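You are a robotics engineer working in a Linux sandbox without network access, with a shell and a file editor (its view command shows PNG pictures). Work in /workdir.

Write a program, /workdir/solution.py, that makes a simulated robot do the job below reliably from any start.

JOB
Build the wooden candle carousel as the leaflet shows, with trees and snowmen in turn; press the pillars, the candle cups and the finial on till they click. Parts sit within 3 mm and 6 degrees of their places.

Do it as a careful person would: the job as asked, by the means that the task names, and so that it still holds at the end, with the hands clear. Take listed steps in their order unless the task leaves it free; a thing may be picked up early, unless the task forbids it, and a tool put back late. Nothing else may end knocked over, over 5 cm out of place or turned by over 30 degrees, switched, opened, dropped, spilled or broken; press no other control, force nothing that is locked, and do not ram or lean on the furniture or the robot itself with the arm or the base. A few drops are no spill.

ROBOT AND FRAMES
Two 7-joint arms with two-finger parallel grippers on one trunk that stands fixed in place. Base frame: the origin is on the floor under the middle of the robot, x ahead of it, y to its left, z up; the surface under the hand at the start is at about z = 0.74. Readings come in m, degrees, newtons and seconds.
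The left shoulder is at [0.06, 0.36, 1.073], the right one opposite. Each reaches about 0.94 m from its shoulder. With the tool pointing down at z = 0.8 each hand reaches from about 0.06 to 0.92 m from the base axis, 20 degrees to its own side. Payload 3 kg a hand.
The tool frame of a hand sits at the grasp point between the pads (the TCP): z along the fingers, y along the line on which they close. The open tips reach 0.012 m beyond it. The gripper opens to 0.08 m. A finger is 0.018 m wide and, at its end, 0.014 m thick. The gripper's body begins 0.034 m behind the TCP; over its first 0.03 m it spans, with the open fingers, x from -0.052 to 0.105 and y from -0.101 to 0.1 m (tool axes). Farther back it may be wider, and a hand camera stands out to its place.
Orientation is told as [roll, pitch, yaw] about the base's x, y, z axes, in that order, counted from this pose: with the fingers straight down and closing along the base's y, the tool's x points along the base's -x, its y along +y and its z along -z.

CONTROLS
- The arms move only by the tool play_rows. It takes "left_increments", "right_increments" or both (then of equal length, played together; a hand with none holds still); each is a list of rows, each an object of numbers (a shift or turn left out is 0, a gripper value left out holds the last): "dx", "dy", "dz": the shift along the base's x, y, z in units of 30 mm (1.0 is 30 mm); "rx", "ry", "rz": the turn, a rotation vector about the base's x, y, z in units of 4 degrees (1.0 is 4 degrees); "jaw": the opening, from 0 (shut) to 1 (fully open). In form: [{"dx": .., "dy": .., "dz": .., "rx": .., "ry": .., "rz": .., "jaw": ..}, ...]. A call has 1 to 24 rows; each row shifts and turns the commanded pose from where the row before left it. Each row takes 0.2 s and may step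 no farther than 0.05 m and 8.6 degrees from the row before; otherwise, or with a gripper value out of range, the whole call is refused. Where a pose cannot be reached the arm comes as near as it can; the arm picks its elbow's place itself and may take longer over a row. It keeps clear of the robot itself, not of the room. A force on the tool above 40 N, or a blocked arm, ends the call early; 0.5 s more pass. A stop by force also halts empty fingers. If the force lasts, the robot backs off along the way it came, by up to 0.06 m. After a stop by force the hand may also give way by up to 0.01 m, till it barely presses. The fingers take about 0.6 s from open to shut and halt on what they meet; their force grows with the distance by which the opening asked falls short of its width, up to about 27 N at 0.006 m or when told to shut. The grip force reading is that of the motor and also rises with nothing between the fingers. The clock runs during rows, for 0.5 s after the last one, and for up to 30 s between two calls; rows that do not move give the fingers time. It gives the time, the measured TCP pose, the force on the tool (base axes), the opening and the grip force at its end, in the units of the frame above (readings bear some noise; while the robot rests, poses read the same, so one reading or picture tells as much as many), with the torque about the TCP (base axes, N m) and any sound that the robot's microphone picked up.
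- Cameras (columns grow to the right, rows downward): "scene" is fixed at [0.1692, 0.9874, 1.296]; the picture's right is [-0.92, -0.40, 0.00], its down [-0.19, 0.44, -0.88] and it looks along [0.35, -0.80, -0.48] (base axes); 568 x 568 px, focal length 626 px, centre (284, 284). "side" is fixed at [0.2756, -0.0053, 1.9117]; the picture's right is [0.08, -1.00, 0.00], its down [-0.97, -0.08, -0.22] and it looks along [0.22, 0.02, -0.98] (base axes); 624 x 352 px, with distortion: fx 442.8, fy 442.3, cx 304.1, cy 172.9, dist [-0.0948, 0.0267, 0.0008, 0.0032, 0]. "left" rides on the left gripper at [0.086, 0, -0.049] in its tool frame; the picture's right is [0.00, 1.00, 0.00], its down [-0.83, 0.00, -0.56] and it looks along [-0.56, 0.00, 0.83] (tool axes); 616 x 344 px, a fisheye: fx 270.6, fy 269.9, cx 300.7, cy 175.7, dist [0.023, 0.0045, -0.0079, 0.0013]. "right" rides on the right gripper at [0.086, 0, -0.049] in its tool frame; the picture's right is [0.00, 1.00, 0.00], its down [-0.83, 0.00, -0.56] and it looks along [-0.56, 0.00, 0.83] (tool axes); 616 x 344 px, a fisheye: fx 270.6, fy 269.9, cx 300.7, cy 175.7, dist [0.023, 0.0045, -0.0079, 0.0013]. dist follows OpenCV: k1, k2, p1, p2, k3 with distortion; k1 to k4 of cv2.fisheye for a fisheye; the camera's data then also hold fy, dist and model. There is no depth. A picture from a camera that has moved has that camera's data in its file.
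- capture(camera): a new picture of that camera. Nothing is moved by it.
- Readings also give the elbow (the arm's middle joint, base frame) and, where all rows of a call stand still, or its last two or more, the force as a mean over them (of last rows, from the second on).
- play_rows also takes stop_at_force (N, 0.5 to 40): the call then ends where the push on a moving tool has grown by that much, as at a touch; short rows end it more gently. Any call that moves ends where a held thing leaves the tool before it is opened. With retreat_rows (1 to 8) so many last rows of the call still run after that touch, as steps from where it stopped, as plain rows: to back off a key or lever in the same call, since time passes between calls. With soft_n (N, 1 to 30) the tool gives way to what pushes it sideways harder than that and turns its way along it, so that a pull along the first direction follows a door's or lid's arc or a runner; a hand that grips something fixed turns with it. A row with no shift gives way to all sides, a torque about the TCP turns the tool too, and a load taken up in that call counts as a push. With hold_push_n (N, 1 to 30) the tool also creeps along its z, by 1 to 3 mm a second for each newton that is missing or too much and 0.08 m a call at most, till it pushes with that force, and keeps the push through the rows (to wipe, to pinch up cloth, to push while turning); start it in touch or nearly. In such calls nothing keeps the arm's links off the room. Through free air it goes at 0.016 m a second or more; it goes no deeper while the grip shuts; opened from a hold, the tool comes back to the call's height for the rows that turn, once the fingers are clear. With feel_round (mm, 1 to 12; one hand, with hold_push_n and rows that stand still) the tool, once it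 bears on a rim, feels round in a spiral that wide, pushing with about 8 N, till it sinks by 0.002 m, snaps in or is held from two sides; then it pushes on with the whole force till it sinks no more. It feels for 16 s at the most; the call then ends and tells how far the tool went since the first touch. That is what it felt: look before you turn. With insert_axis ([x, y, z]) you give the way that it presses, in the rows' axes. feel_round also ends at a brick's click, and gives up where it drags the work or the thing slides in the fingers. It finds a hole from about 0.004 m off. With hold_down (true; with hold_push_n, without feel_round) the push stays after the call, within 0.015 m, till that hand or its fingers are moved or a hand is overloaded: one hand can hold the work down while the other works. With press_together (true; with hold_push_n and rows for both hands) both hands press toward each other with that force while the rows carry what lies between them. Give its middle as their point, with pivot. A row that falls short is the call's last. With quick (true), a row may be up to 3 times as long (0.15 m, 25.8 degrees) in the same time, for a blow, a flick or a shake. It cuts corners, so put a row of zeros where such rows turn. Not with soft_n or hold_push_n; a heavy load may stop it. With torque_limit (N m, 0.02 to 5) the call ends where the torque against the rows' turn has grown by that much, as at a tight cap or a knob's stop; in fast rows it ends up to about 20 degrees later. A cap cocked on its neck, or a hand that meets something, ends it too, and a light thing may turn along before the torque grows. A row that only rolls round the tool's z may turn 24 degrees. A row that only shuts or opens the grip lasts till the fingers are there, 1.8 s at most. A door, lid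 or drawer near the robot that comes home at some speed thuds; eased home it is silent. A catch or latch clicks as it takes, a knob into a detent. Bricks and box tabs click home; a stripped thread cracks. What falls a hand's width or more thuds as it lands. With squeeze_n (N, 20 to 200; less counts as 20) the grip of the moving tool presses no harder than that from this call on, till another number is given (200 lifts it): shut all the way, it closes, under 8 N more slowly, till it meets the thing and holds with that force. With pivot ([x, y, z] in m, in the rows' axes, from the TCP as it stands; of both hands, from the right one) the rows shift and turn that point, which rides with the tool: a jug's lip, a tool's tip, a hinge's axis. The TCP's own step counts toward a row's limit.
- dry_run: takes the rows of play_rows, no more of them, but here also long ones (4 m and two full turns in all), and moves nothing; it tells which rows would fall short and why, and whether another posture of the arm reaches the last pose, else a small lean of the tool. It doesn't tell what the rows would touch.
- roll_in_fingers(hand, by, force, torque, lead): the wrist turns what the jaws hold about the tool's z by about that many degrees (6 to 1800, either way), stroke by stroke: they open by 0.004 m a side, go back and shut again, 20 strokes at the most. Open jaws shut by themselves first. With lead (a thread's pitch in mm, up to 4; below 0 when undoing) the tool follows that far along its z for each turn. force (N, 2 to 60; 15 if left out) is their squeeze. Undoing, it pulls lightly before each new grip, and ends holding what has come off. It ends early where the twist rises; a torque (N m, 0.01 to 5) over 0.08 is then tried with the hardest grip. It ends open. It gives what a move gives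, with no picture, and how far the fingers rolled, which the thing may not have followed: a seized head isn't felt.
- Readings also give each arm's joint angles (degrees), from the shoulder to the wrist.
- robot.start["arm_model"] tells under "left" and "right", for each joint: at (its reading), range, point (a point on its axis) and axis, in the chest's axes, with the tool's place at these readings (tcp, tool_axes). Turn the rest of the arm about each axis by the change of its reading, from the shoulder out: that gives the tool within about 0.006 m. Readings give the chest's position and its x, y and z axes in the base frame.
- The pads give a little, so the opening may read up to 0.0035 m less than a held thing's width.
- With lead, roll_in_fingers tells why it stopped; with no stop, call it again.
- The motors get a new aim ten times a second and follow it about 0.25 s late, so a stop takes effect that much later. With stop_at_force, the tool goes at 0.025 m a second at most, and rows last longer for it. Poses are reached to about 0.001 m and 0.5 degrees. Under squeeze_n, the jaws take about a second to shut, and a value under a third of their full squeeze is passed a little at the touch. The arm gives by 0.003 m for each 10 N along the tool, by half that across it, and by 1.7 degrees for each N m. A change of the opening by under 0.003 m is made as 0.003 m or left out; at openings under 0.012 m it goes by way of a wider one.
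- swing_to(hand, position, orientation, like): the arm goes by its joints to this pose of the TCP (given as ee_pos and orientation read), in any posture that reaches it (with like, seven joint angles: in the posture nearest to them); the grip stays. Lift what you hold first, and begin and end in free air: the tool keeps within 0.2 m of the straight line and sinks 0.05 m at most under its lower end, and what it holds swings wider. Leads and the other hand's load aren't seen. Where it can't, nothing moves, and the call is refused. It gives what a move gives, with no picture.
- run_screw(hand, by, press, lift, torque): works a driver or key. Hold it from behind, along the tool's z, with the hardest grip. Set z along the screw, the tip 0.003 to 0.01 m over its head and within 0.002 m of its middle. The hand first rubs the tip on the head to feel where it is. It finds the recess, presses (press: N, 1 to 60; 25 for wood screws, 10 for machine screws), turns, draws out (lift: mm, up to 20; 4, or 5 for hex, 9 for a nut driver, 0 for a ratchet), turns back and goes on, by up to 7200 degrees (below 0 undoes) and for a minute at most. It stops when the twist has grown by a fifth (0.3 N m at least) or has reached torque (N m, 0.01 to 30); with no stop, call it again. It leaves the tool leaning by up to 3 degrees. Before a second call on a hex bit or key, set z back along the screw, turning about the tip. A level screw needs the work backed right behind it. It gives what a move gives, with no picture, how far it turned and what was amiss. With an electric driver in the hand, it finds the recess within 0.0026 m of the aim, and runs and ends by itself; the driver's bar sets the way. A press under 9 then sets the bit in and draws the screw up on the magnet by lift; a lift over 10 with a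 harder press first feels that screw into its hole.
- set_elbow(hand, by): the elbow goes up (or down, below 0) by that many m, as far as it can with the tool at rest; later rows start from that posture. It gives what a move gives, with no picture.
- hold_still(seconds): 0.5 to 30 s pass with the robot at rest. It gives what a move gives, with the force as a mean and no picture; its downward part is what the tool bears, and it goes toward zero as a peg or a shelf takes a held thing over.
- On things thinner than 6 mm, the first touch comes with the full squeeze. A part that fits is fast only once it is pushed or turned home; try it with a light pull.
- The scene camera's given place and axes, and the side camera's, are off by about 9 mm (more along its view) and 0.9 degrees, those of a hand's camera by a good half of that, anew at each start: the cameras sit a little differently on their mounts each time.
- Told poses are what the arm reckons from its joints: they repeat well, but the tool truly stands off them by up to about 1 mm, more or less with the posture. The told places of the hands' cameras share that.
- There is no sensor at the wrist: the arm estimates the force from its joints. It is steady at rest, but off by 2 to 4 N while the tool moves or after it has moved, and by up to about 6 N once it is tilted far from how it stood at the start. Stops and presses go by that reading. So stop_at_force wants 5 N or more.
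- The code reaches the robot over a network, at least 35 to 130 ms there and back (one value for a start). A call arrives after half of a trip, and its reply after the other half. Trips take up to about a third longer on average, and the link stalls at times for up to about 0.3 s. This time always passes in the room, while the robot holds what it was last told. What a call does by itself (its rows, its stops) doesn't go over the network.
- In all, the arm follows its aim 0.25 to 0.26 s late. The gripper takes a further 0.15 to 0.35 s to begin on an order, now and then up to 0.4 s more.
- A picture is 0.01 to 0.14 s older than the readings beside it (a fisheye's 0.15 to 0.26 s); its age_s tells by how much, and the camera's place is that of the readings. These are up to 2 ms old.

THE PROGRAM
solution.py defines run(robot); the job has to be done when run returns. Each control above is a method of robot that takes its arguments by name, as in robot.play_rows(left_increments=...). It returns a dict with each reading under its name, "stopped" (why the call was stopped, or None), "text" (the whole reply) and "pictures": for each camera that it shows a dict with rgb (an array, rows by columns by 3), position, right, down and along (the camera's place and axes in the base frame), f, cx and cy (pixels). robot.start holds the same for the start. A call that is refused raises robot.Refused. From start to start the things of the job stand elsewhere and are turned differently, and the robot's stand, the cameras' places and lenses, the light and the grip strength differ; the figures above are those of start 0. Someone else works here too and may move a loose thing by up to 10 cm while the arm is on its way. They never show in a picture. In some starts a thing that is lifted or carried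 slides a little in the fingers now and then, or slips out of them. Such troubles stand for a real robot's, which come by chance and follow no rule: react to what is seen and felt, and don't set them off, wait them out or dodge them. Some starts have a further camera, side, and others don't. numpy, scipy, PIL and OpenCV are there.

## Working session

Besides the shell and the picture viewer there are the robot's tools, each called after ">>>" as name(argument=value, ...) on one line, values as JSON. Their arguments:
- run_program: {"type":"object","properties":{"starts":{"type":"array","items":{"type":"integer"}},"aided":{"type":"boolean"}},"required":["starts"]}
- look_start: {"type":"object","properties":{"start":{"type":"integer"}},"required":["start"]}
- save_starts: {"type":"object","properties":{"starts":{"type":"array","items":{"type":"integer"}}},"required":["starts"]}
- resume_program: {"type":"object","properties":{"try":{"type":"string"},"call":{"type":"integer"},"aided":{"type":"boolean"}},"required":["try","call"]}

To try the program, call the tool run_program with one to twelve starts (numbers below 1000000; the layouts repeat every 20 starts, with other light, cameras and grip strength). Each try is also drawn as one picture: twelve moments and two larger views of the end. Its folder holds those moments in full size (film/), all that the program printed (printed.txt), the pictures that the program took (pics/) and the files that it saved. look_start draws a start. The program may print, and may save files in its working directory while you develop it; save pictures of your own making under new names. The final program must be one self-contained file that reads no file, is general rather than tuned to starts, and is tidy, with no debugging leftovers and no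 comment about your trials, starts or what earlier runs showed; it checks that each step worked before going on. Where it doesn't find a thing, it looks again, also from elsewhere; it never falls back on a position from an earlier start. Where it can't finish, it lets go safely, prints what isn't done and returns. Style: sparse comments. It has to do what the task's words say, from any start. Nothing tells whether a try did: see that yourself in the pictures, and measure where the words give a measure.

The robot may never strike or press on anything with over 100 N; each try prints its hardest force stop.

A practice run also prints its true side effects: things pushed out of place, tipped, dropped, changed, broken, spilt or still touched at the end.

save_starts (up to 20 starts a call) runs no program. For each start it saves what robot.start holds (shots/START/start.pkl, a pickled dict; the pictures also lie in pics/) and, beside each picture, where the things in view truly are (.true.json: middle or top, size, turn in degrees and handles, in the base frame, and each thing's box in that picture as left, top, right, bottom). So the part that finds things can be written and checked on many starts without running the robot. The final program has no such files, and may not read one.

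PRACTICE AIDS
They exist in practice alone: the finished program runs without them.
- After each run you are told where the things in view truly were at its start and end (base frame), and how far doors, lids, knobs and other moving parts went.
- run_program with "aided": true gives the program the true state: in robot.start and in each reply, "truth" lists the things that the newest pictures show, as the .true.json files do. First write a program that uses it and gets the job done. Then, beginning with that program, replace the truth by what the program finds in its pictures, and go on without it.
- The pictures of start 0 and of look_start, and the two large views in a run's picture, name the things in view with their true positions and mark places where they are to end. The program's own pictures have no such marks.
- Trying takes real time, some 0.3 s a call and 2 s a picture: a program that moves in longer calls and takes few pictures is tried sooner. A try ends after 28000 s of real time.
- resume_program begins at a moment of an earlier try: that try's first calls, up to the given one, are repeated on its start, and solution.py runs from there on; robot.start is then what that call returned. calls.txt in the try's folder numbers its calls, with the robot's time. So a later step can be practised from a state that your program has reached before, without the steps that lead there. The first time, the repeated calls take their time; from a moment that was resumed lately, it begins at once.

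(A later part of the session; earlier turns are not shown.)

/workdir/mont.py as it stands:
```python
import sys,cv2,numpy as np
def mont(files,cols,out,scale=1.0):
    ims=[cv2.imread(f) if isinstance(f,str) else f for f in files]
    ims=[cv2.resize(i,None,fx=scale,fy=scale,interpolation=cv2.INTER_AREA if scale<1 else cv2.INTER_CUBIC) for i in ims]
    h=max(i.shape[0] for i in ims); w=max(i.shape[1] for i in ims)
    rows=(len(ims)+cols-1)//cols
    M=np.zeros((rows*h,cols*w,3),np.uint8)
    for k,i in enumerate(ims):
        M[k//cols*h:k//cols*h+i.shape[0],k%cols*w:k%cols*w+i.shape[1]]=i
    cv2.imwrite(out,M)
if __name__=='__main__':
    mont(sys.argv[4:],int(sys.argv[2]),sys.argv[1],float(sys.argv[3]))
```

View /workdir/v/a.jpg

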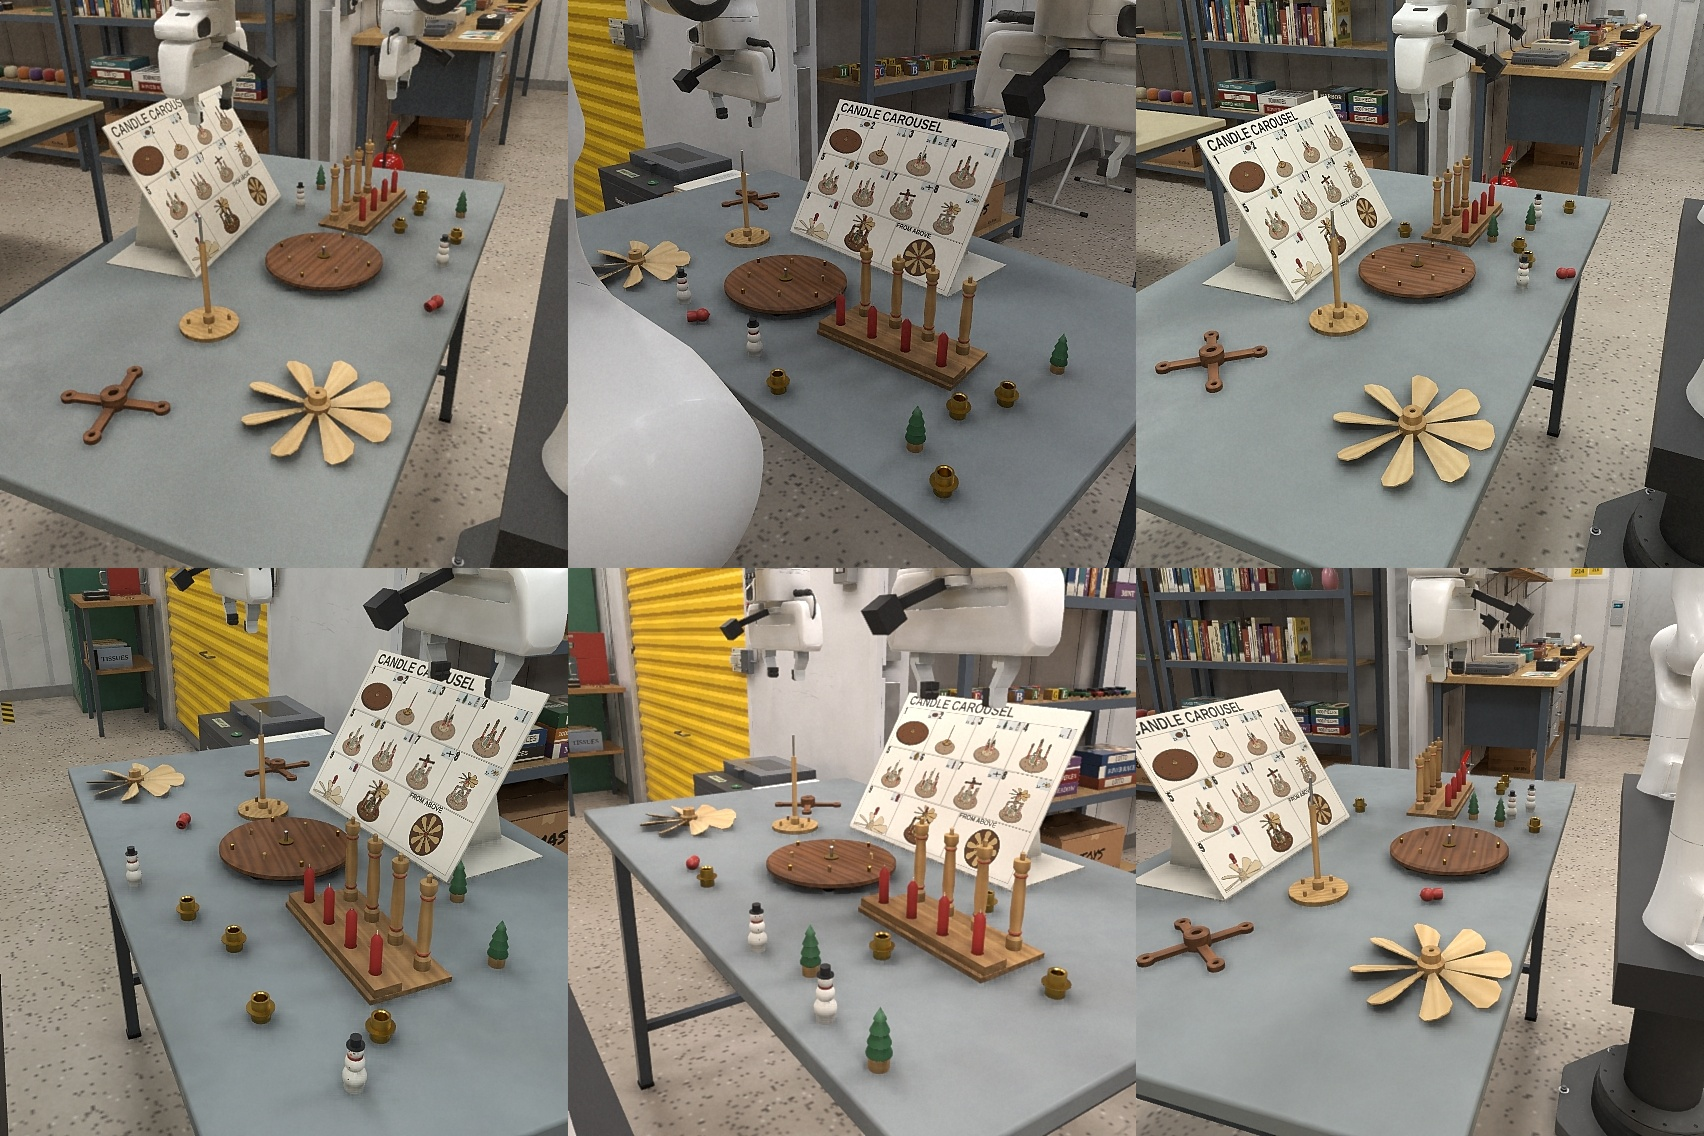

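View /workdir/v/b.jpg

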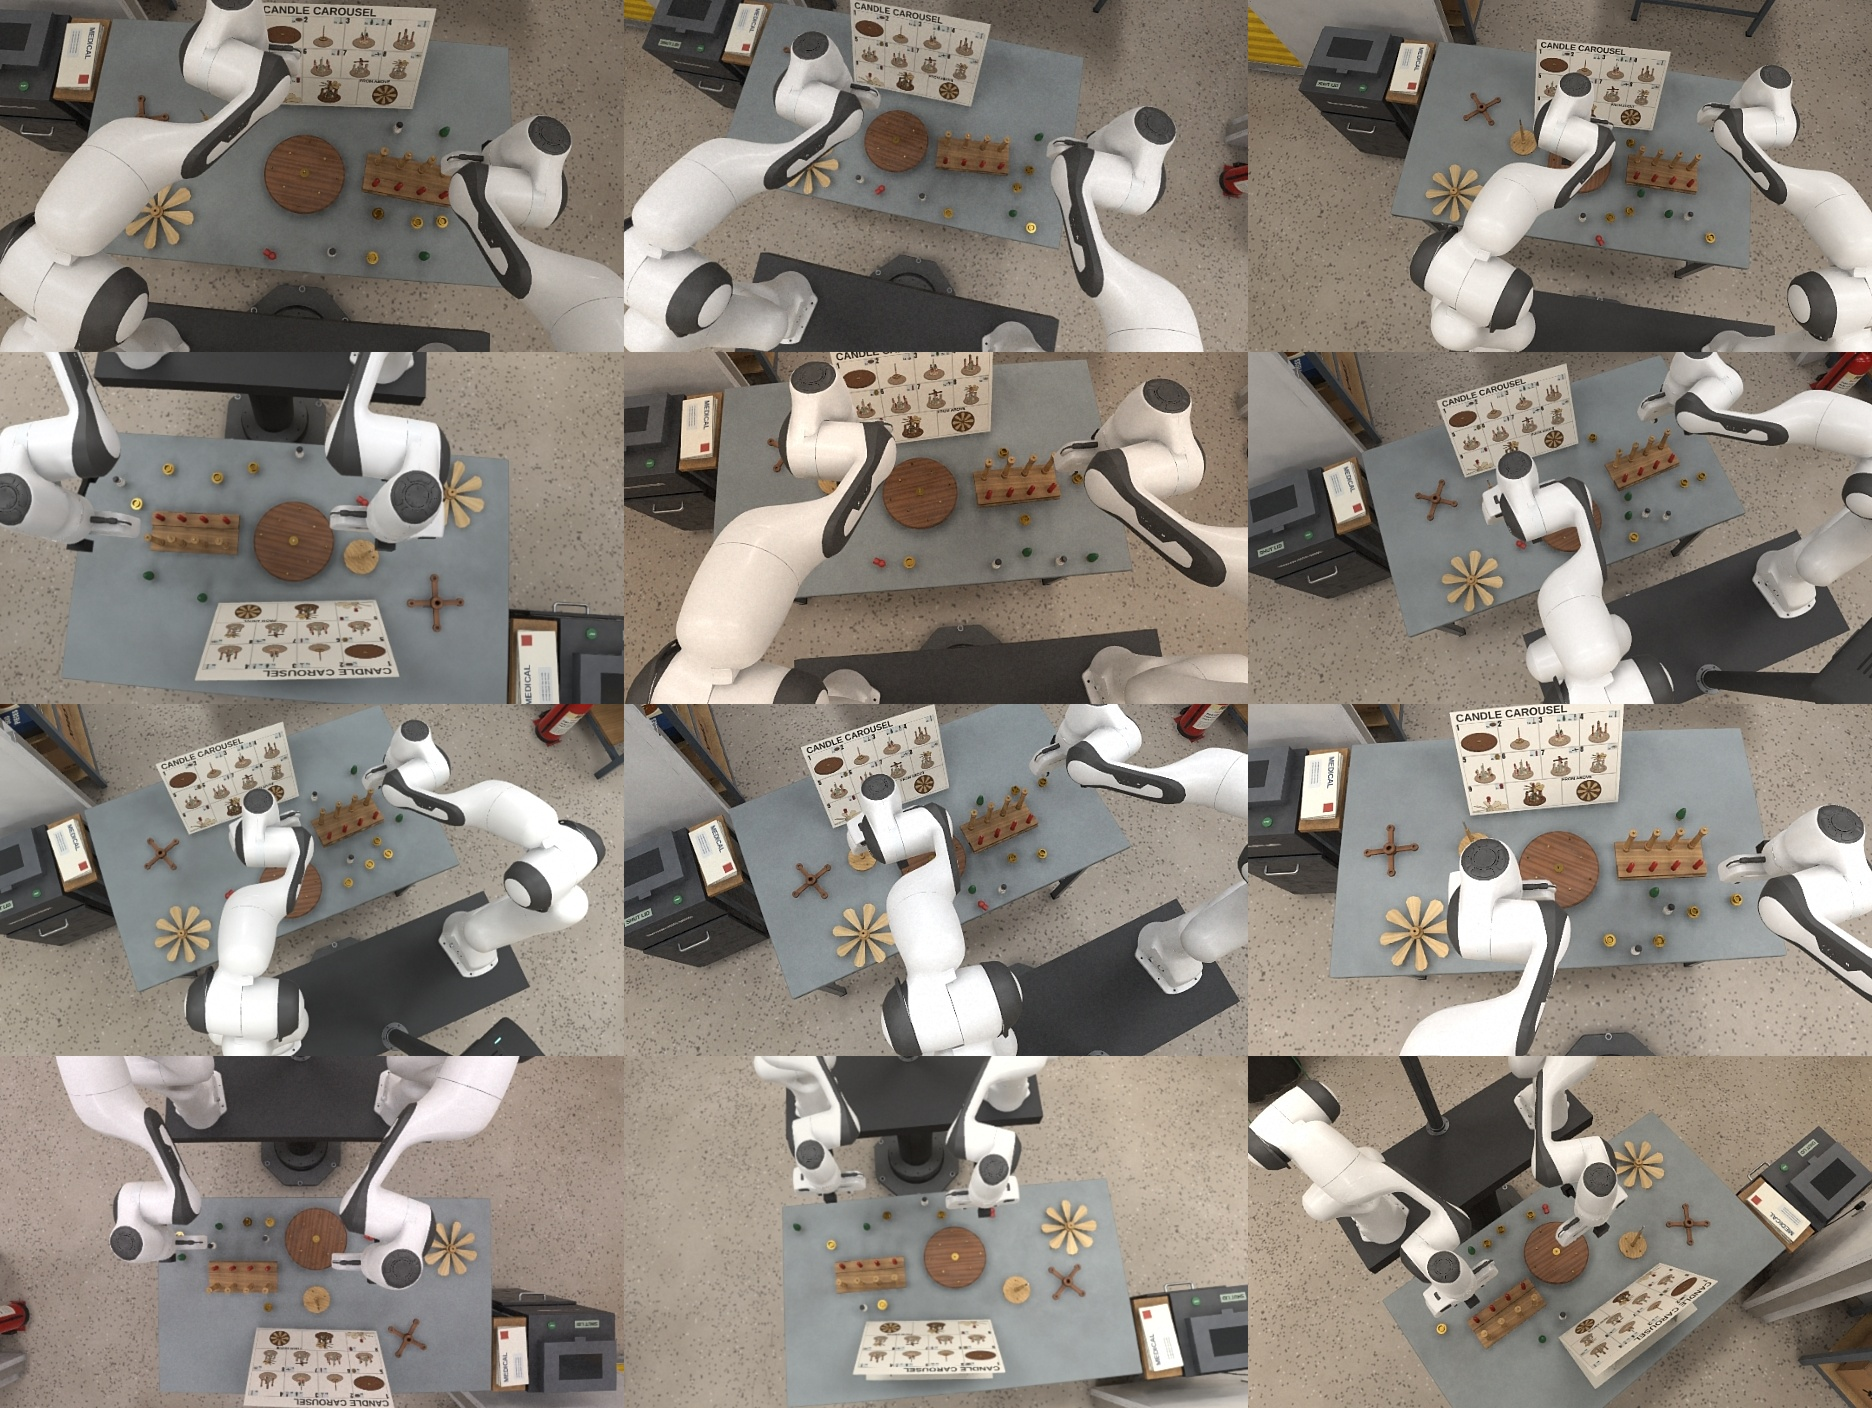

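```bash
cd /workdir; cat > tr.py <<'E'
import json,glob,pickle,sys
def things(s):
    T={}
    for f in glob.glob(f'shots/{s}/pics/*.true.json'):
        for t in json.load(open(f))['things']:
            T[(t['name'],tuple(t['centre']))]=t
    return [T[k] for k in sorted(T)]
if __name__=='__main__':
  for s in range(20):
    d=pickle.load(open(f'shots/{s}/start.pkl','rb'))
    print('==',s,d['left_ee_pos'],d['left_orientation'],d['right_ee_pos'],d['right_orientation'],d['chest position'],[ (c,p['rgb'].shape[:2],p['f']) for c,p in d['pictures'].items()], d['pictures']['scene']['position'])
    if s<3:
      for t in things(s): print('  ',{k:v for k,v in t.items() if k!='box'})
    else:
      print('  ','; '.join(f"{t['name'].split()[-1]} {t['centre'][0]:.2f},{t['centre'][1]:.2f}"+(f" yaw{t['yaw']:.0f} z{t['foot_top_z'][0]}" if t['name'].split()[-1] in('base','finial') else '') for t in things(s) if t['name'].split()[-1] not in ('candle',)))
E
python3 tr.py
```

```text
== 0 [0.6798, 0.1375, 1.0483] [0.0, 0.0, 0.1] [0.5156, -0.3694, 0.9887] [0.0, 0.0, 0.0] [0.0, 0.0002, 1.0732] [('scene', (568, 568), 626.1), ('right', (344, 616), 270.6), ('left', (344, 616), 270.6), ('side', (352, 624), 442.8)] [0.1692 0.9874 1.296 ]
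   {'name': 'candle cup', 'centre': [0.332, -0.179, 0.754], 'size': [0.032, 0.032, 0.028], 'yaw': 172.0, 'tilt': 0, 'foot_top_z': [0.74, 0.768]}
   {'name': 'candle cup', 'centre': [0.447, -0.188, 0.754], 'size': [0.032, 0.032, 0.028], 'yaw': 2.0, 'tilt': 0, 'foot_top_z': [0.74, 0.768]}
   {'name': 'carousel base', 'centre': [0.538, 0.014, 0.761], 'size': [0.216, 0.216, 0.043], 'yaw': -95.0, 'tilt': 0, 'foot_top_z': [0.74, 0.783]}
   {'name': 'carousel fan', 'centre': [0.402, 0.396, 0.757], 'size': [0.2, 0.2, 0.034], 'yaw': 39.0, 'tilt': 0, 'foot_top_z': [0.74, 0.774]}
   {'name': 'carousel pillar', 'centre': [0.581, -0.24, 0.81], 'size': [0.02, 0.02, 0.125], 'yaw': -96.0, 'tilt': 0, 'foot_top_z': [0.748, 0.873]}
   {'name': 'carousel pillar', 'centre': [0.587, -0.18, 0.81], 'size': [0.02, 0.02, 0.125], 'yaw': -96.0, 'tilt': 0, 'foot_top_z': [0.748, 0.873]}
   {'name': 'carousel top frame', 'centre': [0.656, 0.484, 0.751], 'size': [0.115, 0.115, 0.022], 'yaw': -122.0, 'tilt': 0, 'foot_top_z': [0.74, 0.762]}
   {'name': 'carousel turntable', 'centre': [0.634, 0.27, 0.835], 'size': [0.094, 0.094, 0.191], 'yaw': 33.0, 'tilt': 0, 'foot_top_z': [0.74, 0.931]}
   {'name': 'red candle', 'centre': [0.506, -0.353, 0.779], 'size': [0.014, 0.014, 0.063], 'yaw': -96.0, 'tilt': 0, 'foot_top_z': [0.748, 0.811]}
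   {'name': 'red candle', 'centre': [0.512, -0.293, 0.779], 'size': [0.014, 0.014, 0.063], 'yaw': -96.0, 'tilt': 0, 'foot_top_z': [0.748, 0.811]}
   {'name': 'red candle', 'centre': [0.518, -0.234, 0.779], 'size': [0.014, 0.014, 0.063], 'yaw': -96.0, 'tilt': 0, 'foot_top_z': [0.748, 0.811]}
   {'name': 'red candle', 'centre': [0.524, -0.174, 0.779], 'size': [0.014, 0.014, 0.063], 'yaw': -96.0, 'tilt': 0, 'foot_top_z': [0.748, 0.811]}
   {'name': 'wooden fir tree', 'centre': [0.346, -0.311, 0.771], 'size': [0.025, 0.025, 0.062], 'yaw': 138.0, 'tilt': 0, 'foot_top_z': [0.74, 0.802]}
   {'name': 'wooden fir tree', 'centre': [0.686, -0.359, 0.771], 'size': [0.025, 0.025, 0.062], 'yaw': 129.0, 'tilt': 0, 'foot_top_z': [0.74, 0.802]}
   {'name': 'wooden snowman', 'centre': [0.337, -0.073, 0.77], 'size': [0.024, 0.024, 0.061], 'yaw': -56.0, 'tilt': 0, 'foot_top_z': [0.74, 0.801]}
   {'name': 'wooden snowman', 'centre': [0.685, -0.229, 0.77], 'size': [0.024, 0.024, 0.061], 'yaw': 179.0, 'tilt': 0, 'foot_top_z': [0.74, 0.801]}
== 1 [0.6238, 0.2461, 1.0295] [0.0, 0.0, -0.1] [0.5696, -0.362, 1.093] [0.0, 0.0, 0.0] [0.0001, 0.0, 1.073] [('scene', (568, 568), 622.1), ('right', (344, 616), 270.6), ('left', (344, 616), 270.6), ('side', (352, 624), 353.2)] [-0.002  -0.6274  1.2491]
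   {'name': 'candle cup', 'centre': [0.429, -0.354, 0.754], 'size': [0.032, 0.032, 0.028], 'yaw': -112.0, 'tilt': 0, 'foot_top_z': [0.74, 0.768]}
   {'name': 'candle cup', 'centre': [0.549, -0.289, 0.754], 'size': [0.032, 0.032, 0.028], 'yaw': -161.0, 'tilt': 0, 'foot_top_z': [0.74, 0.768]}
   {'name': 'carousel base', 'centre': [0.622, 0.134, 0.761], 'size': [0.216, 0.216, 0.043], 'yaw': -95.0, 'tilt': 0, 'foot_top_z': [0.74, 0.783]}
   {'name': 'carousel fan', 'centre': [0.482, 0.405, 0.757], 'size': [0.2, 0.2, 0.034], 'yaw': -168.0, 'tilt': 0, 'foot_top_z': [0.74, 0.774]}
   {'name': 'carousel pillar', 'centre': [0.647, -0.034, 0.81], 'size': [0.02, 0.02, 0.125], 'yaw': -84.0, 'tilt': 0, 'foot_top_z': [0.748, 0.873]}
   {'name': 'carousel pillar', 'centre': [0.653, -0.094, 0.81], 'size': [0.02, 0.02, 0.125], 'yaw': -84.0, 'tilt': 0, 'foot_top_z': [0.748, 0.873]}
   {'name': 'carousel top frame', 'centre': [0.872, 0.555, 0.751], 'size': [0.115, 0.115, 0.022], 'yaw': 33.0, 'tilt': 0, 'foot_top_z': [0.74, 0.762]}
   {'name': 'carousel turntable', 'centre': [0.717, 0.368, 0.835], 'size': [0.094, 0.094, 0.191], 'yaw': -119.0, 'tilt': 0, 'foot_top_z': [0.74, 0.931]}
   {'name': 'red candle', 'centre': [0.583, -0.041, 0.779], 'size': [0.014, 0.014, 0.063], 'yaw': -84.0, 'tilt': 0, 'foot_top_z': [0.748, 0.811]}
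   {'name': 'red candle', 'centre': [0.59, -0.101, 0.779], 'size': [0.014, 0.014, 0.063], 'yaw': -84.0, 'tilt': 0, 'foot_top_z': [0.748, 0.811]}
   {'name': 'red candle', 'centre': [0.596, -0.161, 0.779], 'size': [0.014, 0.014, 0.063], 'yaw': -84.0, 'tilt': 0, 'foot_top_z': [0.748, 0.811]}
   {'name': 'red candle', 'centre': [0.603, -0.22, 0.779], 'size': [0.014, 0.014, 0.063], 'yaw': -84.0, 'tilt': 0, 'foot_top_z': [0.748, 0.811]}
   {'name': 'wooden fir tree', 'centre': [0.462, -0.288, 0.771], 'size': [0.025, 0.025, 0.062], 'yaw': 155.0, 'tilt': 0, 'foot_top_z': [0.74, 0.802]}
   {'name': 'wooden fir tree', 'centre': [0.732, -0.332, 0.771], 'size': [0.025, 0.025, 0.062], 'yaw': -59.0, 'tilt': 0, 'foot_top_z': [0.74, 0.802]}
   {'name': 'wooden snowman', 'centre': [0.453, 0.008, 0.77], 'size': [0.024, 0.024, 0.061], 'yaw': 153.0, 'tilt': 0, 'foot_top_z': [0.74, 0.801]}
   {'name': 'wooden snowman', 'centre': [0.469, 0.221, 0.77], 'size': [0.024, 0.024, 0.061], 'yaw': 20.0, 'tilt': 0, 'foot_top_z': [0.74, 0.801]}
== 2 [0.5591, 0.2193, 1.0561] [0.0, 0.0, 0.0] [0.6424, -0.2085, 1.0691] [0.0, 0.0, 0.0] [-0.0, -0.0001, 1.0732] [('scene', (568, 568), 606.8), ('right', (344, 616), 270.6), ('left', (344, 616), 270.6), ('side', (352, 624), 442.8)] [0.1976 1.1251 1.2402]
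   {'name': 'candle cup', 'centre': [0.428, 0.059, 0.754], 'size': [0.032, 0.032, 0.028], 'yaw': -174.0, 'tilt': 0, 'foot_top_z': [0.74, 0.768]}
   {'name': 'candle cup', 'centre': [0.459, -0.002, 0.754], 'size': [0.032, 0.032, 0.028], 'yaw': 151.0, 'tilt': 0, 'foot_top_z': [0.74, 0.768]}
   {'name': 'carousel base', 'centre': [0.603, 0.183, 0.761], 'size': [0.216, 0.216, 0.043], 'yaw': 4.0, 'tilt': 0, 'foot_top_z': [0.74, 0.783]}
   {'name': 'carousel fan', 'centre': [0.435, 0.583, 0.757], 'size': [0.2, 0.2, 0.034], 'yaw': 147.0, 'tilt': 0, 'foot_top_z': [0.74, 0.774]}
   {'name': 'carousel pillar', 'centre': [0.642, -0.07, 0.81], 'size': [0.02, 0.02, 0.125], 'yaw': -90.0, 'tilt': 0, 'foot_top_z': [0.748, 0.873]}
   {'name': 'carousel pillar', 'centre': [0.642, -0.01, 0.81], 'size': [0.02, 0.02, 0.125], 'yaw': -90.0, 'tilt': 0, 'foot_top_z': [0.748, 0.873]}
   {'name': 'carousel top frame', 'centre': [0.761, 0.559, 0.751], 'size': [0.115, 0.115, 0.022], 'yaw': -93.0, 'tilt': 0, 'foot_top_z': [0.74, 0.762]}
   {'name': 'carousel turntable', 'centre': [0.652, 0.387, 0.835], 'size': [0.094, 0.094, 0.191], 'yaw': -171.0, 'tilt': 0, 'foot_top_z': [0.74, 0.931]}
   {'name': 'red candle', 'centre': [0.578, -0.19, 0.779], 'size': [0.014, 0.014, 0.063], 'yaw': -90.0, 'tilt': 0, 'foot_top_z': [0.748, 0.811]}
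   {'name': 'red candle', 'centre': [0.578, -0.13, 0.779], 'size': [0.014, 0.014, 0.063], 'yaw': -90.0, 'tilt': 0, 'foot_top_z': [0.748, 0.811]}
   {'name': 'red candle', 'centre': [0.578, -0.07, 0.779], 'size': [0.014, 0.014, 0.063], 'yaw': -90.0, 'tilt': 0, 'foot_top_z': [0.748, 0.811]}
   {'name': 'red candle', 'centre': [0.578, -0.01, 0.779], 'size': [0.014, 0.014, 0.063], 'yaw': -90.0, 'tilt': 0, 'foot_top_z': [0.748, 0.811]}
   {'name': 'wooden fir tree', 'centre': [0.468, -0.13, 0.771], 'size': [0.025, 0.025, 0.062], 'yaw': 85.0, 'tilt': 0, 'foot_top_z': [0.74, 0.802]}
   {'name': 'wooden fir tree', 'centre': [0.525, -0.033, 0.771], 'size': [0.025, 0.025, 0.062], 'yaw': 3.0, 'tilt': 0, 'foot_top_z': [0.74, 0.802]}
   {'name': 'wooden snowman', 'centre': [0.413, 0.149, 0.77], 'size': [0.024, 0.024, 0.061], 'yaw': 173.0, 'tilt': 0, 'foot_top_z': [0.74, 0.801]}
   {'name': 'wooden snowman', 'centre': [0.469, -0.193, 0.77], 'size': [0.024, 0.024, 0.061], 'yaw': 156.0, 'tilt': 0, 'foot_top_z': [0.74, 0.801]}
== 3 [0.6083, 0.3197, 1.0834] [0.0, -0.1, -0.1] [0.6521, -0.2321, 1.0935] [-0.2, 0.0, 0.3] [0.0001, 0.0001, 1.073] [('scene', (568, 568), 691.8), ('right', (344, 616), 270.6), ('left', (344, 616), 270.6), ('side', (352, 624), 442.8)] [ 0.2529 -0.7819  1.2316]
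   cup 0.43,-0.22; cup 0.45,-0.08; base 0.61,0.14 yaw83 z0.74; fan 0.45,0.56; pillar 0.64,-0.04; pillar 0.64,-0.10; frame 0.75,0.54; turntable 0.64,0.33; tree 0.73,-0.24; tree 0.78,-0.09; snowman 0.37,0.14; snowman 0.48,-0.35
== 4 [0.5972, 0.2641, 1.0549] [0.0, -0.1, -0.1] [0.5182, -0.2563, 1.0621] [0.0, 0.0, 0.0] [-0.0, 0.0001, 1.073] [('scene', (568, 568), 628.5), ('right', (344, 616), 270.6), ('left', (344, 616), 270.6), ('side', (352, 624), 402.1)] [ 0.0894 -0.7268  1.1088]
   cup 0.50,-0.17; cup 0.71,-0.14; base 0.60,0.12 yaw-79 z0.74; fan 0.49,0.51; pillar 0.63,-0.07; pillar 0.64,-0.13; frame 0.78,0.51; turntable 0.67,0.37; tree 0.37,-0.34; tree 0.40,-0.16; snowman 0.37,-0.25; snowman 0.38,-0.07
== 5 [0.4257, 0.3677, 1.0813] [0.0, 0.0, 0.1] [0.5649, -0.1111, 1.0682] [0.0, 0.0, 0.1] [-0.0001, -0.0, 1.0729] [('scene', (568, 568), 579.2), ('right', (344, 616), 270.6), ('left', (344, 616), 270.6), ('side', (352, 624), 442.8)] [0.2032 1.159  1.1568]
   cup 0.33,0.04; cup 0.45,-0.20; base 0.46,0.22 yaw-79 z0.74; fan 0.38,0.59; pillar 0.59,0.00; pillar 0.60,-0.06; frame 0.70,0.62; turntable 0.62,0.43; tree 0.41,0.03; tree 0.47,0.01; snowman 0.36,-0.09; snowman 0.39,-0.03
== 6 [0.5262, 0.1612, 1.0238] [0.0, -0.1, 0.0] [0.5671, -0.2579, 1.0092] [0.1, 0.0, 0.0] [0.0001, 0.0, 1.073] [('scene', (568, 568), 622.3), ('right', (344, 616), 270.6), ('left', (344, 616), 270.6), ('side', (352, 624), 442.8)] [0.3109 1.1495 1.0678]
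   cup 0.41,-0.23; cup 0.46,-0.21; base 0.42,0.13 yaw80 z0.74; fan 0.41,0.53; pillar 0.60,-0.05; pillar 0.60,-0.11; frame 0.70,0.51; turntable 0.63,0.14; tree 0.51,-0.32; tree 0.74,-0.24; snowman 0.44,-0.10; snowman 0.70,-0.07
== 7 [0.6074, 0.2968, 1.0291] [0.0, 0.0, 0.1] [0.6018, -0.2032, 1.0676] [0.0, 0.0, 0.0] [-0.0, -0.0, 1.073] [('scene', (568, 568), 780.3), ('right', (344, 616), 270.6), ('left', (344, 616), 270.6), ('side', (352, 624), 442.8)] [-0.0449  1.2524  1.25  ]
   cup 0.48,-0.16; cup 0.50,-0.07; base 0.60,0.17 yaw93 z0.74; fan 0.47,0.46; pillar 0.66,0.01; pillar 0.66,-0.05; frame 0.71,0.56; turntable 0.71,0.37; tree 0.46,0.10; tree 0.73,-0.06; snowman 0.42,0.01; snowman 0.78,0.17
== 8 [0.542, 0.2993, 1.0074] [0.0, 0.0, 0.1] [0.5697, -0.2257, 1.0183] [0.0, 0.0, 0.0] [0.0001, -0.0001, 1.0729] [('scene', (568, 568), 676.7), ('right', (344, 616), 270.6), ('left', (344, 616), 270.6), ('side', (352, 624), 442.8)] [0.2975 1.1282 1.1228]
   cup 0.49,-0.07; cup 0.49,0.06; base 0.69,0.18 yaw-113 z0.74; fan 0.54,0.55; pillar 0.74,-0.07; pillar 0.74,-0.01; frame 0.77,0.64; turntable 0.76,0.40; tree 0.61,-0.07; tree 0.83,-0.17; snowman 0.47,-0.01; snowman 0.56,-0.10
== 9 [0.5804, 0.178, 1.0786] [0.0, 0.0, 0.0] [0.5378, -0.3468, 0.9958] [0.0, 0.0, 0.0] [0.0002, 0.0001, 1.073] [('scene', (568, 568), 566.5), ('right', (344, 616), 270.6), ('left', (344, 616), 270.6), ('side', (352, 624), 343.9)] [0.0196 0.8764 1.2837]
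   cup 0.47,-0.18; cup 0.77,-0.11; base 0.53,0.06 yaw174 z0.74; fan 0.56,0.53; pillar 0.69,-0.17; pillar 0.69,-0.11; frame 0.88,0.38; turntable 0.74,0.06; tree 0.48,-0.28; tree 0.59,-0.41; snowman 0.53,-0.12; snowman 0.55,-0.30
== 10 [0.5776, 0.1635, 1.0449] [0.0, 0.0, 0.0] [0.4881, -0.2608, 1.0163] [0.0, 0.0, 0.0] [-0.0, 0.0, 1.0729] [('scene', (568, 568), 780.3), ('right', (344, 616), 270.6), ('left', (344, 616), 270.6), ('side', (352, 624), 442.8)] [0.3335 1.3287 1.4661]
   cup 0.51,-0.13; cup 0.52,0.07; base 0.68,0.10 yaw-88 z0.74; fan 0.60,0.51; pillar 0.74,-0.17; pillar 0.74,-0.11; frame 0.80,0.48; turntable 0.81,0.30; tree 0.52,-0.45; tree 0.54,-0.20; snowman 0.47,0.01; snowman 0.82,-0.23
== 11 [0.5722, 0.098, 1.0728] [0.0, 0.0, 0.0] [0.5022, -0.2613, 0.9864] [0.0, -0.1, 0.0] [0.0002, 0.0, 1.073] [('scene', (568, 568), 780.3), ('right', (344, 616), 270.6), ('left', (344, 616), 270.6), ('side', (352, 624), 442.8)] [0.1225 1.3822 1.1951]
   cup 0.34,-0.12; cup 0.35,0.06; base 0.51,0.05 yaw-91 z0.74; fan 0.42,0.48; pillar 0.60,-0.17; pillar 0.60,-0.11; frame 0.70,0.47; turntable 0.64,0.27; tree 0.33,-0.17; tree 0.70,-0.16; snowman 0.41,-0.31; snowman 0.69,-0.07
== 12 [0.5469, 0.2954, 1.0283] [0.0, 0.0, 0.0] [0.6437, -0.1116, 1.0902] [0.0, 0.0, -0.1] [0.0001, 0.0001, 1.073] [('scene', (568, 568), 559.1), ('right', (344, 616), 270.6), ('left', (344, 616), 270.6), ('side', (352, 624), 284.1)] [0.2665 1.0925 1.1926]
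   cup 0.43,-0.12; cup 0.54,-0.28; base 0.52,0.23 yaw93 z0.74; fan 0.52,0.59; pillar 0.64,0.06; pillar 0.65,0.00; frame 0.86,0.54; turntable 0.71,0.36; tree 0.49,-0.01; tree 0.86,-0.15; snowman 0.56,-0.21; snowman 0.70,0.21
== 13 [0.5991, 0.1957, 1.0286] [0.1, 0.1, 0.0] [0.5438, -0.3035, 0.9953] [0.0, 0.0, 0.0] [-0.0, 0.0002, 1.073] [('scene', (568, 568), 541.1), ('right', (344, 616), 270.6), ('left', (344, 616), 270.6), ('side', (352, 624), 332.1)] [ 0.347  -0.8627  1.159 ]
   cup 0.56,-0.16; cup 0.66,-0.42; base 0.50,0.11 yaw-32 z0.74; fan 0.50,0.43; pillar 0.70,-0.15; pillar 0.70,-0.21; frame 0.72,0.49; turntable 0.74,0.22; tree 0.49,-0.42; tree 0.50,-0.19; snowman 0.74,0.07; snowman 0.75,-0.00
== 14 [0.5647, 0.3352, 1.0262] [0.0, -0.1, -0.1] [0.4846, -0.176, 1.003] [0.0, 0.1, 0.0] [0.0, -0.0001, 1.0729] [('scene', (568, 568), 780.3), ('right', (344, 616), 270.6), ('left', (344, 616), 270.6), ('side', (352, 624), 442.8)] [-0.1     1.3178  1.2177]
   cup 0.38,-0.06; cup 0.50,-0.16; base 0.56,0.20 yaw-88 z0.74; fan 0.47,0.52; pillar 0.64,-0.07; pillar 0.64,-0.01; frame 0.69,0.59; turntable 0.70,0.40; tree 0.48,0.02; tree 0.74,-0.01; snowman 0.66,-0.28; snowman 0.73,0.11
== 15 [0.5206, 0.1459, 1.0394] [0.0, -0.1, -0.1] [0.5692, -0.3051, 1.0676] [0.1, -0.1, 0.0] [0.0, 0.0001, 1.0729] [('scene', (568, 568), 635.7), ('right', (344, 616), 270.6), ('left', (344, 616), 270.6), ('side', (352, 624), 442.8)] [ 0.5779 -0.8725  1.3043]
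   cup 0.43,-0.27; cup 0.45,-0.38; base 0.61,0.02 yaw-78 z0.74; fan 0.49,0.45; pillar 0.72,-0.24; pillar 0.72,-0.18; frame 0.85,0.42; turntable 0.73,0.28; tree 0.45,-0.14; tree 0.85,-0.36; snowman 0.43,-0.02; snowman 0.50,-0.17
== 16 [0.5166, 0.106, 1.0245] [0.0, 0.0, 0.0] [0.5971, -0.3606, 1.015] [0.0, 0.0, 0.1] [-0.0001, 0.0, 1.0731] [('scene', (568, 568), 592.6), ('right', (344, 616), 270.6), ('left', (344, 616), 270.6), ('side', (352, 624), 363.4)] [0.1396 0.9124 1.1984]
   cup 0.52,0.06; cup 0.72,-0.09; base 0.68,0.09 yaw-94 z0.74; fan 0.56,0.46; pillar 0.67,-0.22; pillar 0.67,-0.16; frame 0.81,0.48; turntable 0.82,0.28; tree 0.54,-0.34; tree 0.82,-0.15; snowman 0.48,-0.03; snowman 0.84,-0.02
== 17 [0.5934, 0.2361, 1.0496] [0.0, 0.0, 0.0] [0.5201, -0.2441, 0.9888] [0.0, 0.0, 0.1] [-0.0001, -0.0, 1.073] [('scene', (568, 568), 692.1), ('right', (344, 616), 270.6), ('left', (344, 616), 270.6), ('side', (352, 624), 442.8)] [ 0.2493 -0.8102  1.163 ]
   cup 0.49,-0.29; cup 0.50,-0.36; base 0.56,0.13 yaw-95 z0.74; fan 0.45,0.57; pillar 0.64,-0.12; pillar 0.64,-0.06; frame 0.73,0.52; turntable 0.65,0.34; tree 0.51,-0.12; tree 0.73,-0.22; snowman 0.38,0.27; snowman 0.39,0.07
== 18 [0.5715, 0.1991, 1.0342] [-0.1, -0.1, 0.2] [0.5784, -0.3735, 1.0033] [0.0, 0.0, 0.1] [0.0001, 0.0001, 1.0731] [('scene', (568, 568), 780.3), ('right', (344, 616), 270.6), ('left', (344, 616), 270.6), ('side', (352, 624), 442.8)] [0.3474 1.3047 1.2515]
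   cup 0.43,-0.09; cup 0.74,-0.07; base 0.62,0.09 yaw-90 z0.74; fan 0.50,0.36; pillar 0.67,-0.13; pillar 0.67,-0.19; frame 0.76,0.46; turntable 0.71,0.29; tree 0.51,-0.28; tree 0.74,-0.30; snowman 0.41,0.07; snowman 0.46,0.06
== 19 [0.606, 0.3397, 1.06] [0.0, 0.0, 0.0] [0.611, -0.184, 1.0677] [0.0, -0.1, 0.0] [0.0, 0.0002, 1.0731] [('scene', (568, 568), 577.7), ('right', (344, 616), 270.6), ('left', (344, 616), 270.6), ('side', (352, 624), 422.2)] [-0.0051  0.8503  1.3085]
   cup 0.32,0.25; cup 0.38,-0.12; base 0.52,0.11 yaw-62 z0.74; fan 0.38,0.43; pillar 0.62,-0.09; pillar 0.62,-0.14; frame 0.74,0.48; turntable 0.58,0.33; tree 0.43,-0.17; tree 0.47,-0.07; snowman 0.32,-0.02; snowman 0.33,0.16
```

```bash
cd /workdir; python3 -c "
from tr import *
S={}
for s in range(20):
    for t in things(s): S.setdefault(t['name'],set()).add((tuple(t['size']),tuple(t['foot_top_z']),t['tilt']))
for k,v in S.items(): print(k,v)
import pickle
for s in range(20):
    d=pickle.load(open(f'shots/{s}/start.pkl','rb'))
    for c in ('left','right'):
        p=d['pictures'][c]; print(s,c,p['f'],p['fy'],p['cx'],p['cy'],p['dist'],p['age_s'],end=' | ')
    print()
"
python3 mont.py v/a.jpg 3 1 shots/{0,1,2,3,4,5,6,7,8,9,10,11}/pics/000_right.png
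python3 mont.py v/b.jpg 3 1 shots/{0,1,2,3,4,5,6,7,8,9,10,11}/pics/000_left.png
```

```text
candle cup {((0.032, 0.032, 0.028), (0.74, 0.768), 0)}
carousel base {((0.216, 0.216, 0.043), (0.74, 0.783), 0)}
carousel fan {((0.2, 0.2, 0.034), (0.74, 0.774), 0)}
carousel pillar {((0.02, 0.02, 0.125), (0.748, 0.873), 0)}
carousel top frame {((0.115, 0.115, 0.022), (0.74, 0.762), 0)}
carousel turntable {((0.094, 0.094, 0.191), (0.74, 0.931), 0)}
red candle {((0.014, 0.014, 0.063), (0.748, 0.811), 0)}
wooden fir tree {((0.025, 0.025, 0.062), (0.74, 0.802), 0)}
wooden snowman {((0.024, 0.024, 0.061), (0.74, 0.801), 0)}
0 left 270.6 269.9 300.7 175.7 [ 0.023   0.0045 -0.0079  0.0013] 0.179 | 0 right 270.6 269.9 300.7 175.7 [ 0.023   0.0045 -0.0079  0.0013] 0.191 | 
1 left 270.6 269.9 300.7 175.7 [ 0.023   0.0045 -0.0079  0.0013] 0.208 | 1 right 270.6 269.9 300.7 175.7 [ 0.023   0.0045 -0.0079  0.0013] 0.189 | 
2 left 270.6 269.9 300.7 175.7 [ 0.023   0.0045 -0.0079  0.0013] 0.186 | 2 right 270.6 269.9 300.7 175.7 [ 0.023   0.0045 -0.0079  0.0013] 0.176 | 
3 left 270.6 269.9 300.7 175.7 [ 0.023   0.0045 -0.0079  0.0013] 0.236 | 3 right 270.6 269.9 300.7 175.7 [ 0.023   0.0045 -0.0079  0.0013] 0.161 | 
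4 left 270.6 269.9 300.7 175.7 [ 0.023   0.0045 -0.0079  0.0013] 0.153 | 4 right 270.6 269.9 300.7 175.7 [ 0.023   0.0045 -0.0079  0.0013] 0.244 | 
5 left 270.6 269.9 300.7 175.7 [ 0.023   0.0045 -0.0079  0.0013] 0.211 | 5 right 270.6 269.9 300.7 175.7 [ 0.023   0.0045 -0.0079  0.0013] 0.212 | 
6 left 270.6 269.9 300.7 175.7 [ 0.023   0.0045 -0.0079  0.0013] 0.243 | 6 right 270.6 269.9 300.7 175.7 [ 0.023   0.0045 -0.0079  0.0013] 0.193 | 
7 left 270.6 269.9 300.7 175.7 [ 0.023   0.0045 -0.0079  0.0013] 0.22 | 7 right 270.6 269.9 300.7 175.7 [ 0.023   0.0045 -0.0079  0.0013] 0.192 | 
8 left 270.6 269.9 300.7 175.7 [ 0.023   0.0045 -0.0079  0.0013] 0.231 | 8 right 270.6 269.9 300.7 175.7 [ 0.023   0.0045 -0.0079  0.0013] 0.238 | 
9 left 270.6 269.9 300.7 175.7 [ 0.023   0.0045 -0.0079  0.0013] 0.217 | 9 right 270.6 269.9 300.7 175.7 [ 0.023   0.0045 -0.0079  0.0013] 0.231 | 
10 left 270.6 269.9 300.7 175.7 [ 0.023   0.0045 -0.0079  0.0013] 0.192 | 10 right 270.6 269.9 300.7 175.7 [ 0.023   0.0045 -0.0079  0.0013] 0.215 | 
11 left 270.6 269.9 300.7 175.7 [ 0.023   0.0045 -0.0079  0.0013] 0.23 | 11 right 270.6 269.9 300.7 175.7 [ 0.023   0.0045 -0.0079  0.0013] 0.166 | 
12 left 270.6 269.9 300.7 175.7 [ 0.023   0.0045 -0.0079  0.0013] 0.17 | 12 right 270.6 269.9 300.7 175.7 [ 0.023   0.0045 -0.0079  0.0013] 0.181 | 
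13 left 270.6 269.9 300.7 175.7 [ 0.023   0.0045 -0.0079  0.0013] 0.233 | 13 right 270.6 269.9 300.7 175.7 [ 0.023   0.0045 -0.0079  0.0013] 0.238 | 
14 left 270.6 269.9 300.7 175.7 [ 0.023   0.0045 -0.0079  0.0013] 0.202 | 14 right 270.6 269.9 300.7 175.7 [ 0.023   0.0045 -0.0079  0.0013] 0.228 | 
15 left 270.6 269.9 300.7 175.7 [ 0.023   0.0045 -0.0079  0.0013] 0.224 | 15 right 270.6 269.9 300.7 175.7 [ 0.023   0.0045 -0.0079  0.0013] 0.244 | 
16 left 270.6 269.9 300.7 175.7 [ 0.023   0.0045 -0.0079  0.0013] 0.218 | 16 right 270.6 269.9 300.7 175.7 [ 0.023   0.0045 -0.0079  0.0013] 0.244 | 
17 left 270.6 269.9 300.7 175.7 [ 0.023   0.0045 -0.0079  0.0013] 0.234 | 17 right 270.6 269.9 300.7 175.7 [ 0.023   0.0045 -0.0079  0.0013] 0.165 | 
18 left 270.6 269.9 300.7 175.7 [ 0.023   0.0045 -0.0079  0.0013] 0.198 | 18 right 270.6 269.9 300.7 175.7 [ 0.023   0.0045 -0.0079  0.0013] 0.232 | 
19 left 270.6 269.9 300.7 175.7 [ 0.023   0.0045 -0.0079  0.0013] 0.211 | 19 right 270.6 269.9 300.7 175.7 [ 0.023   0.0045 -0.0079  0.0013] 0.175 | 
```

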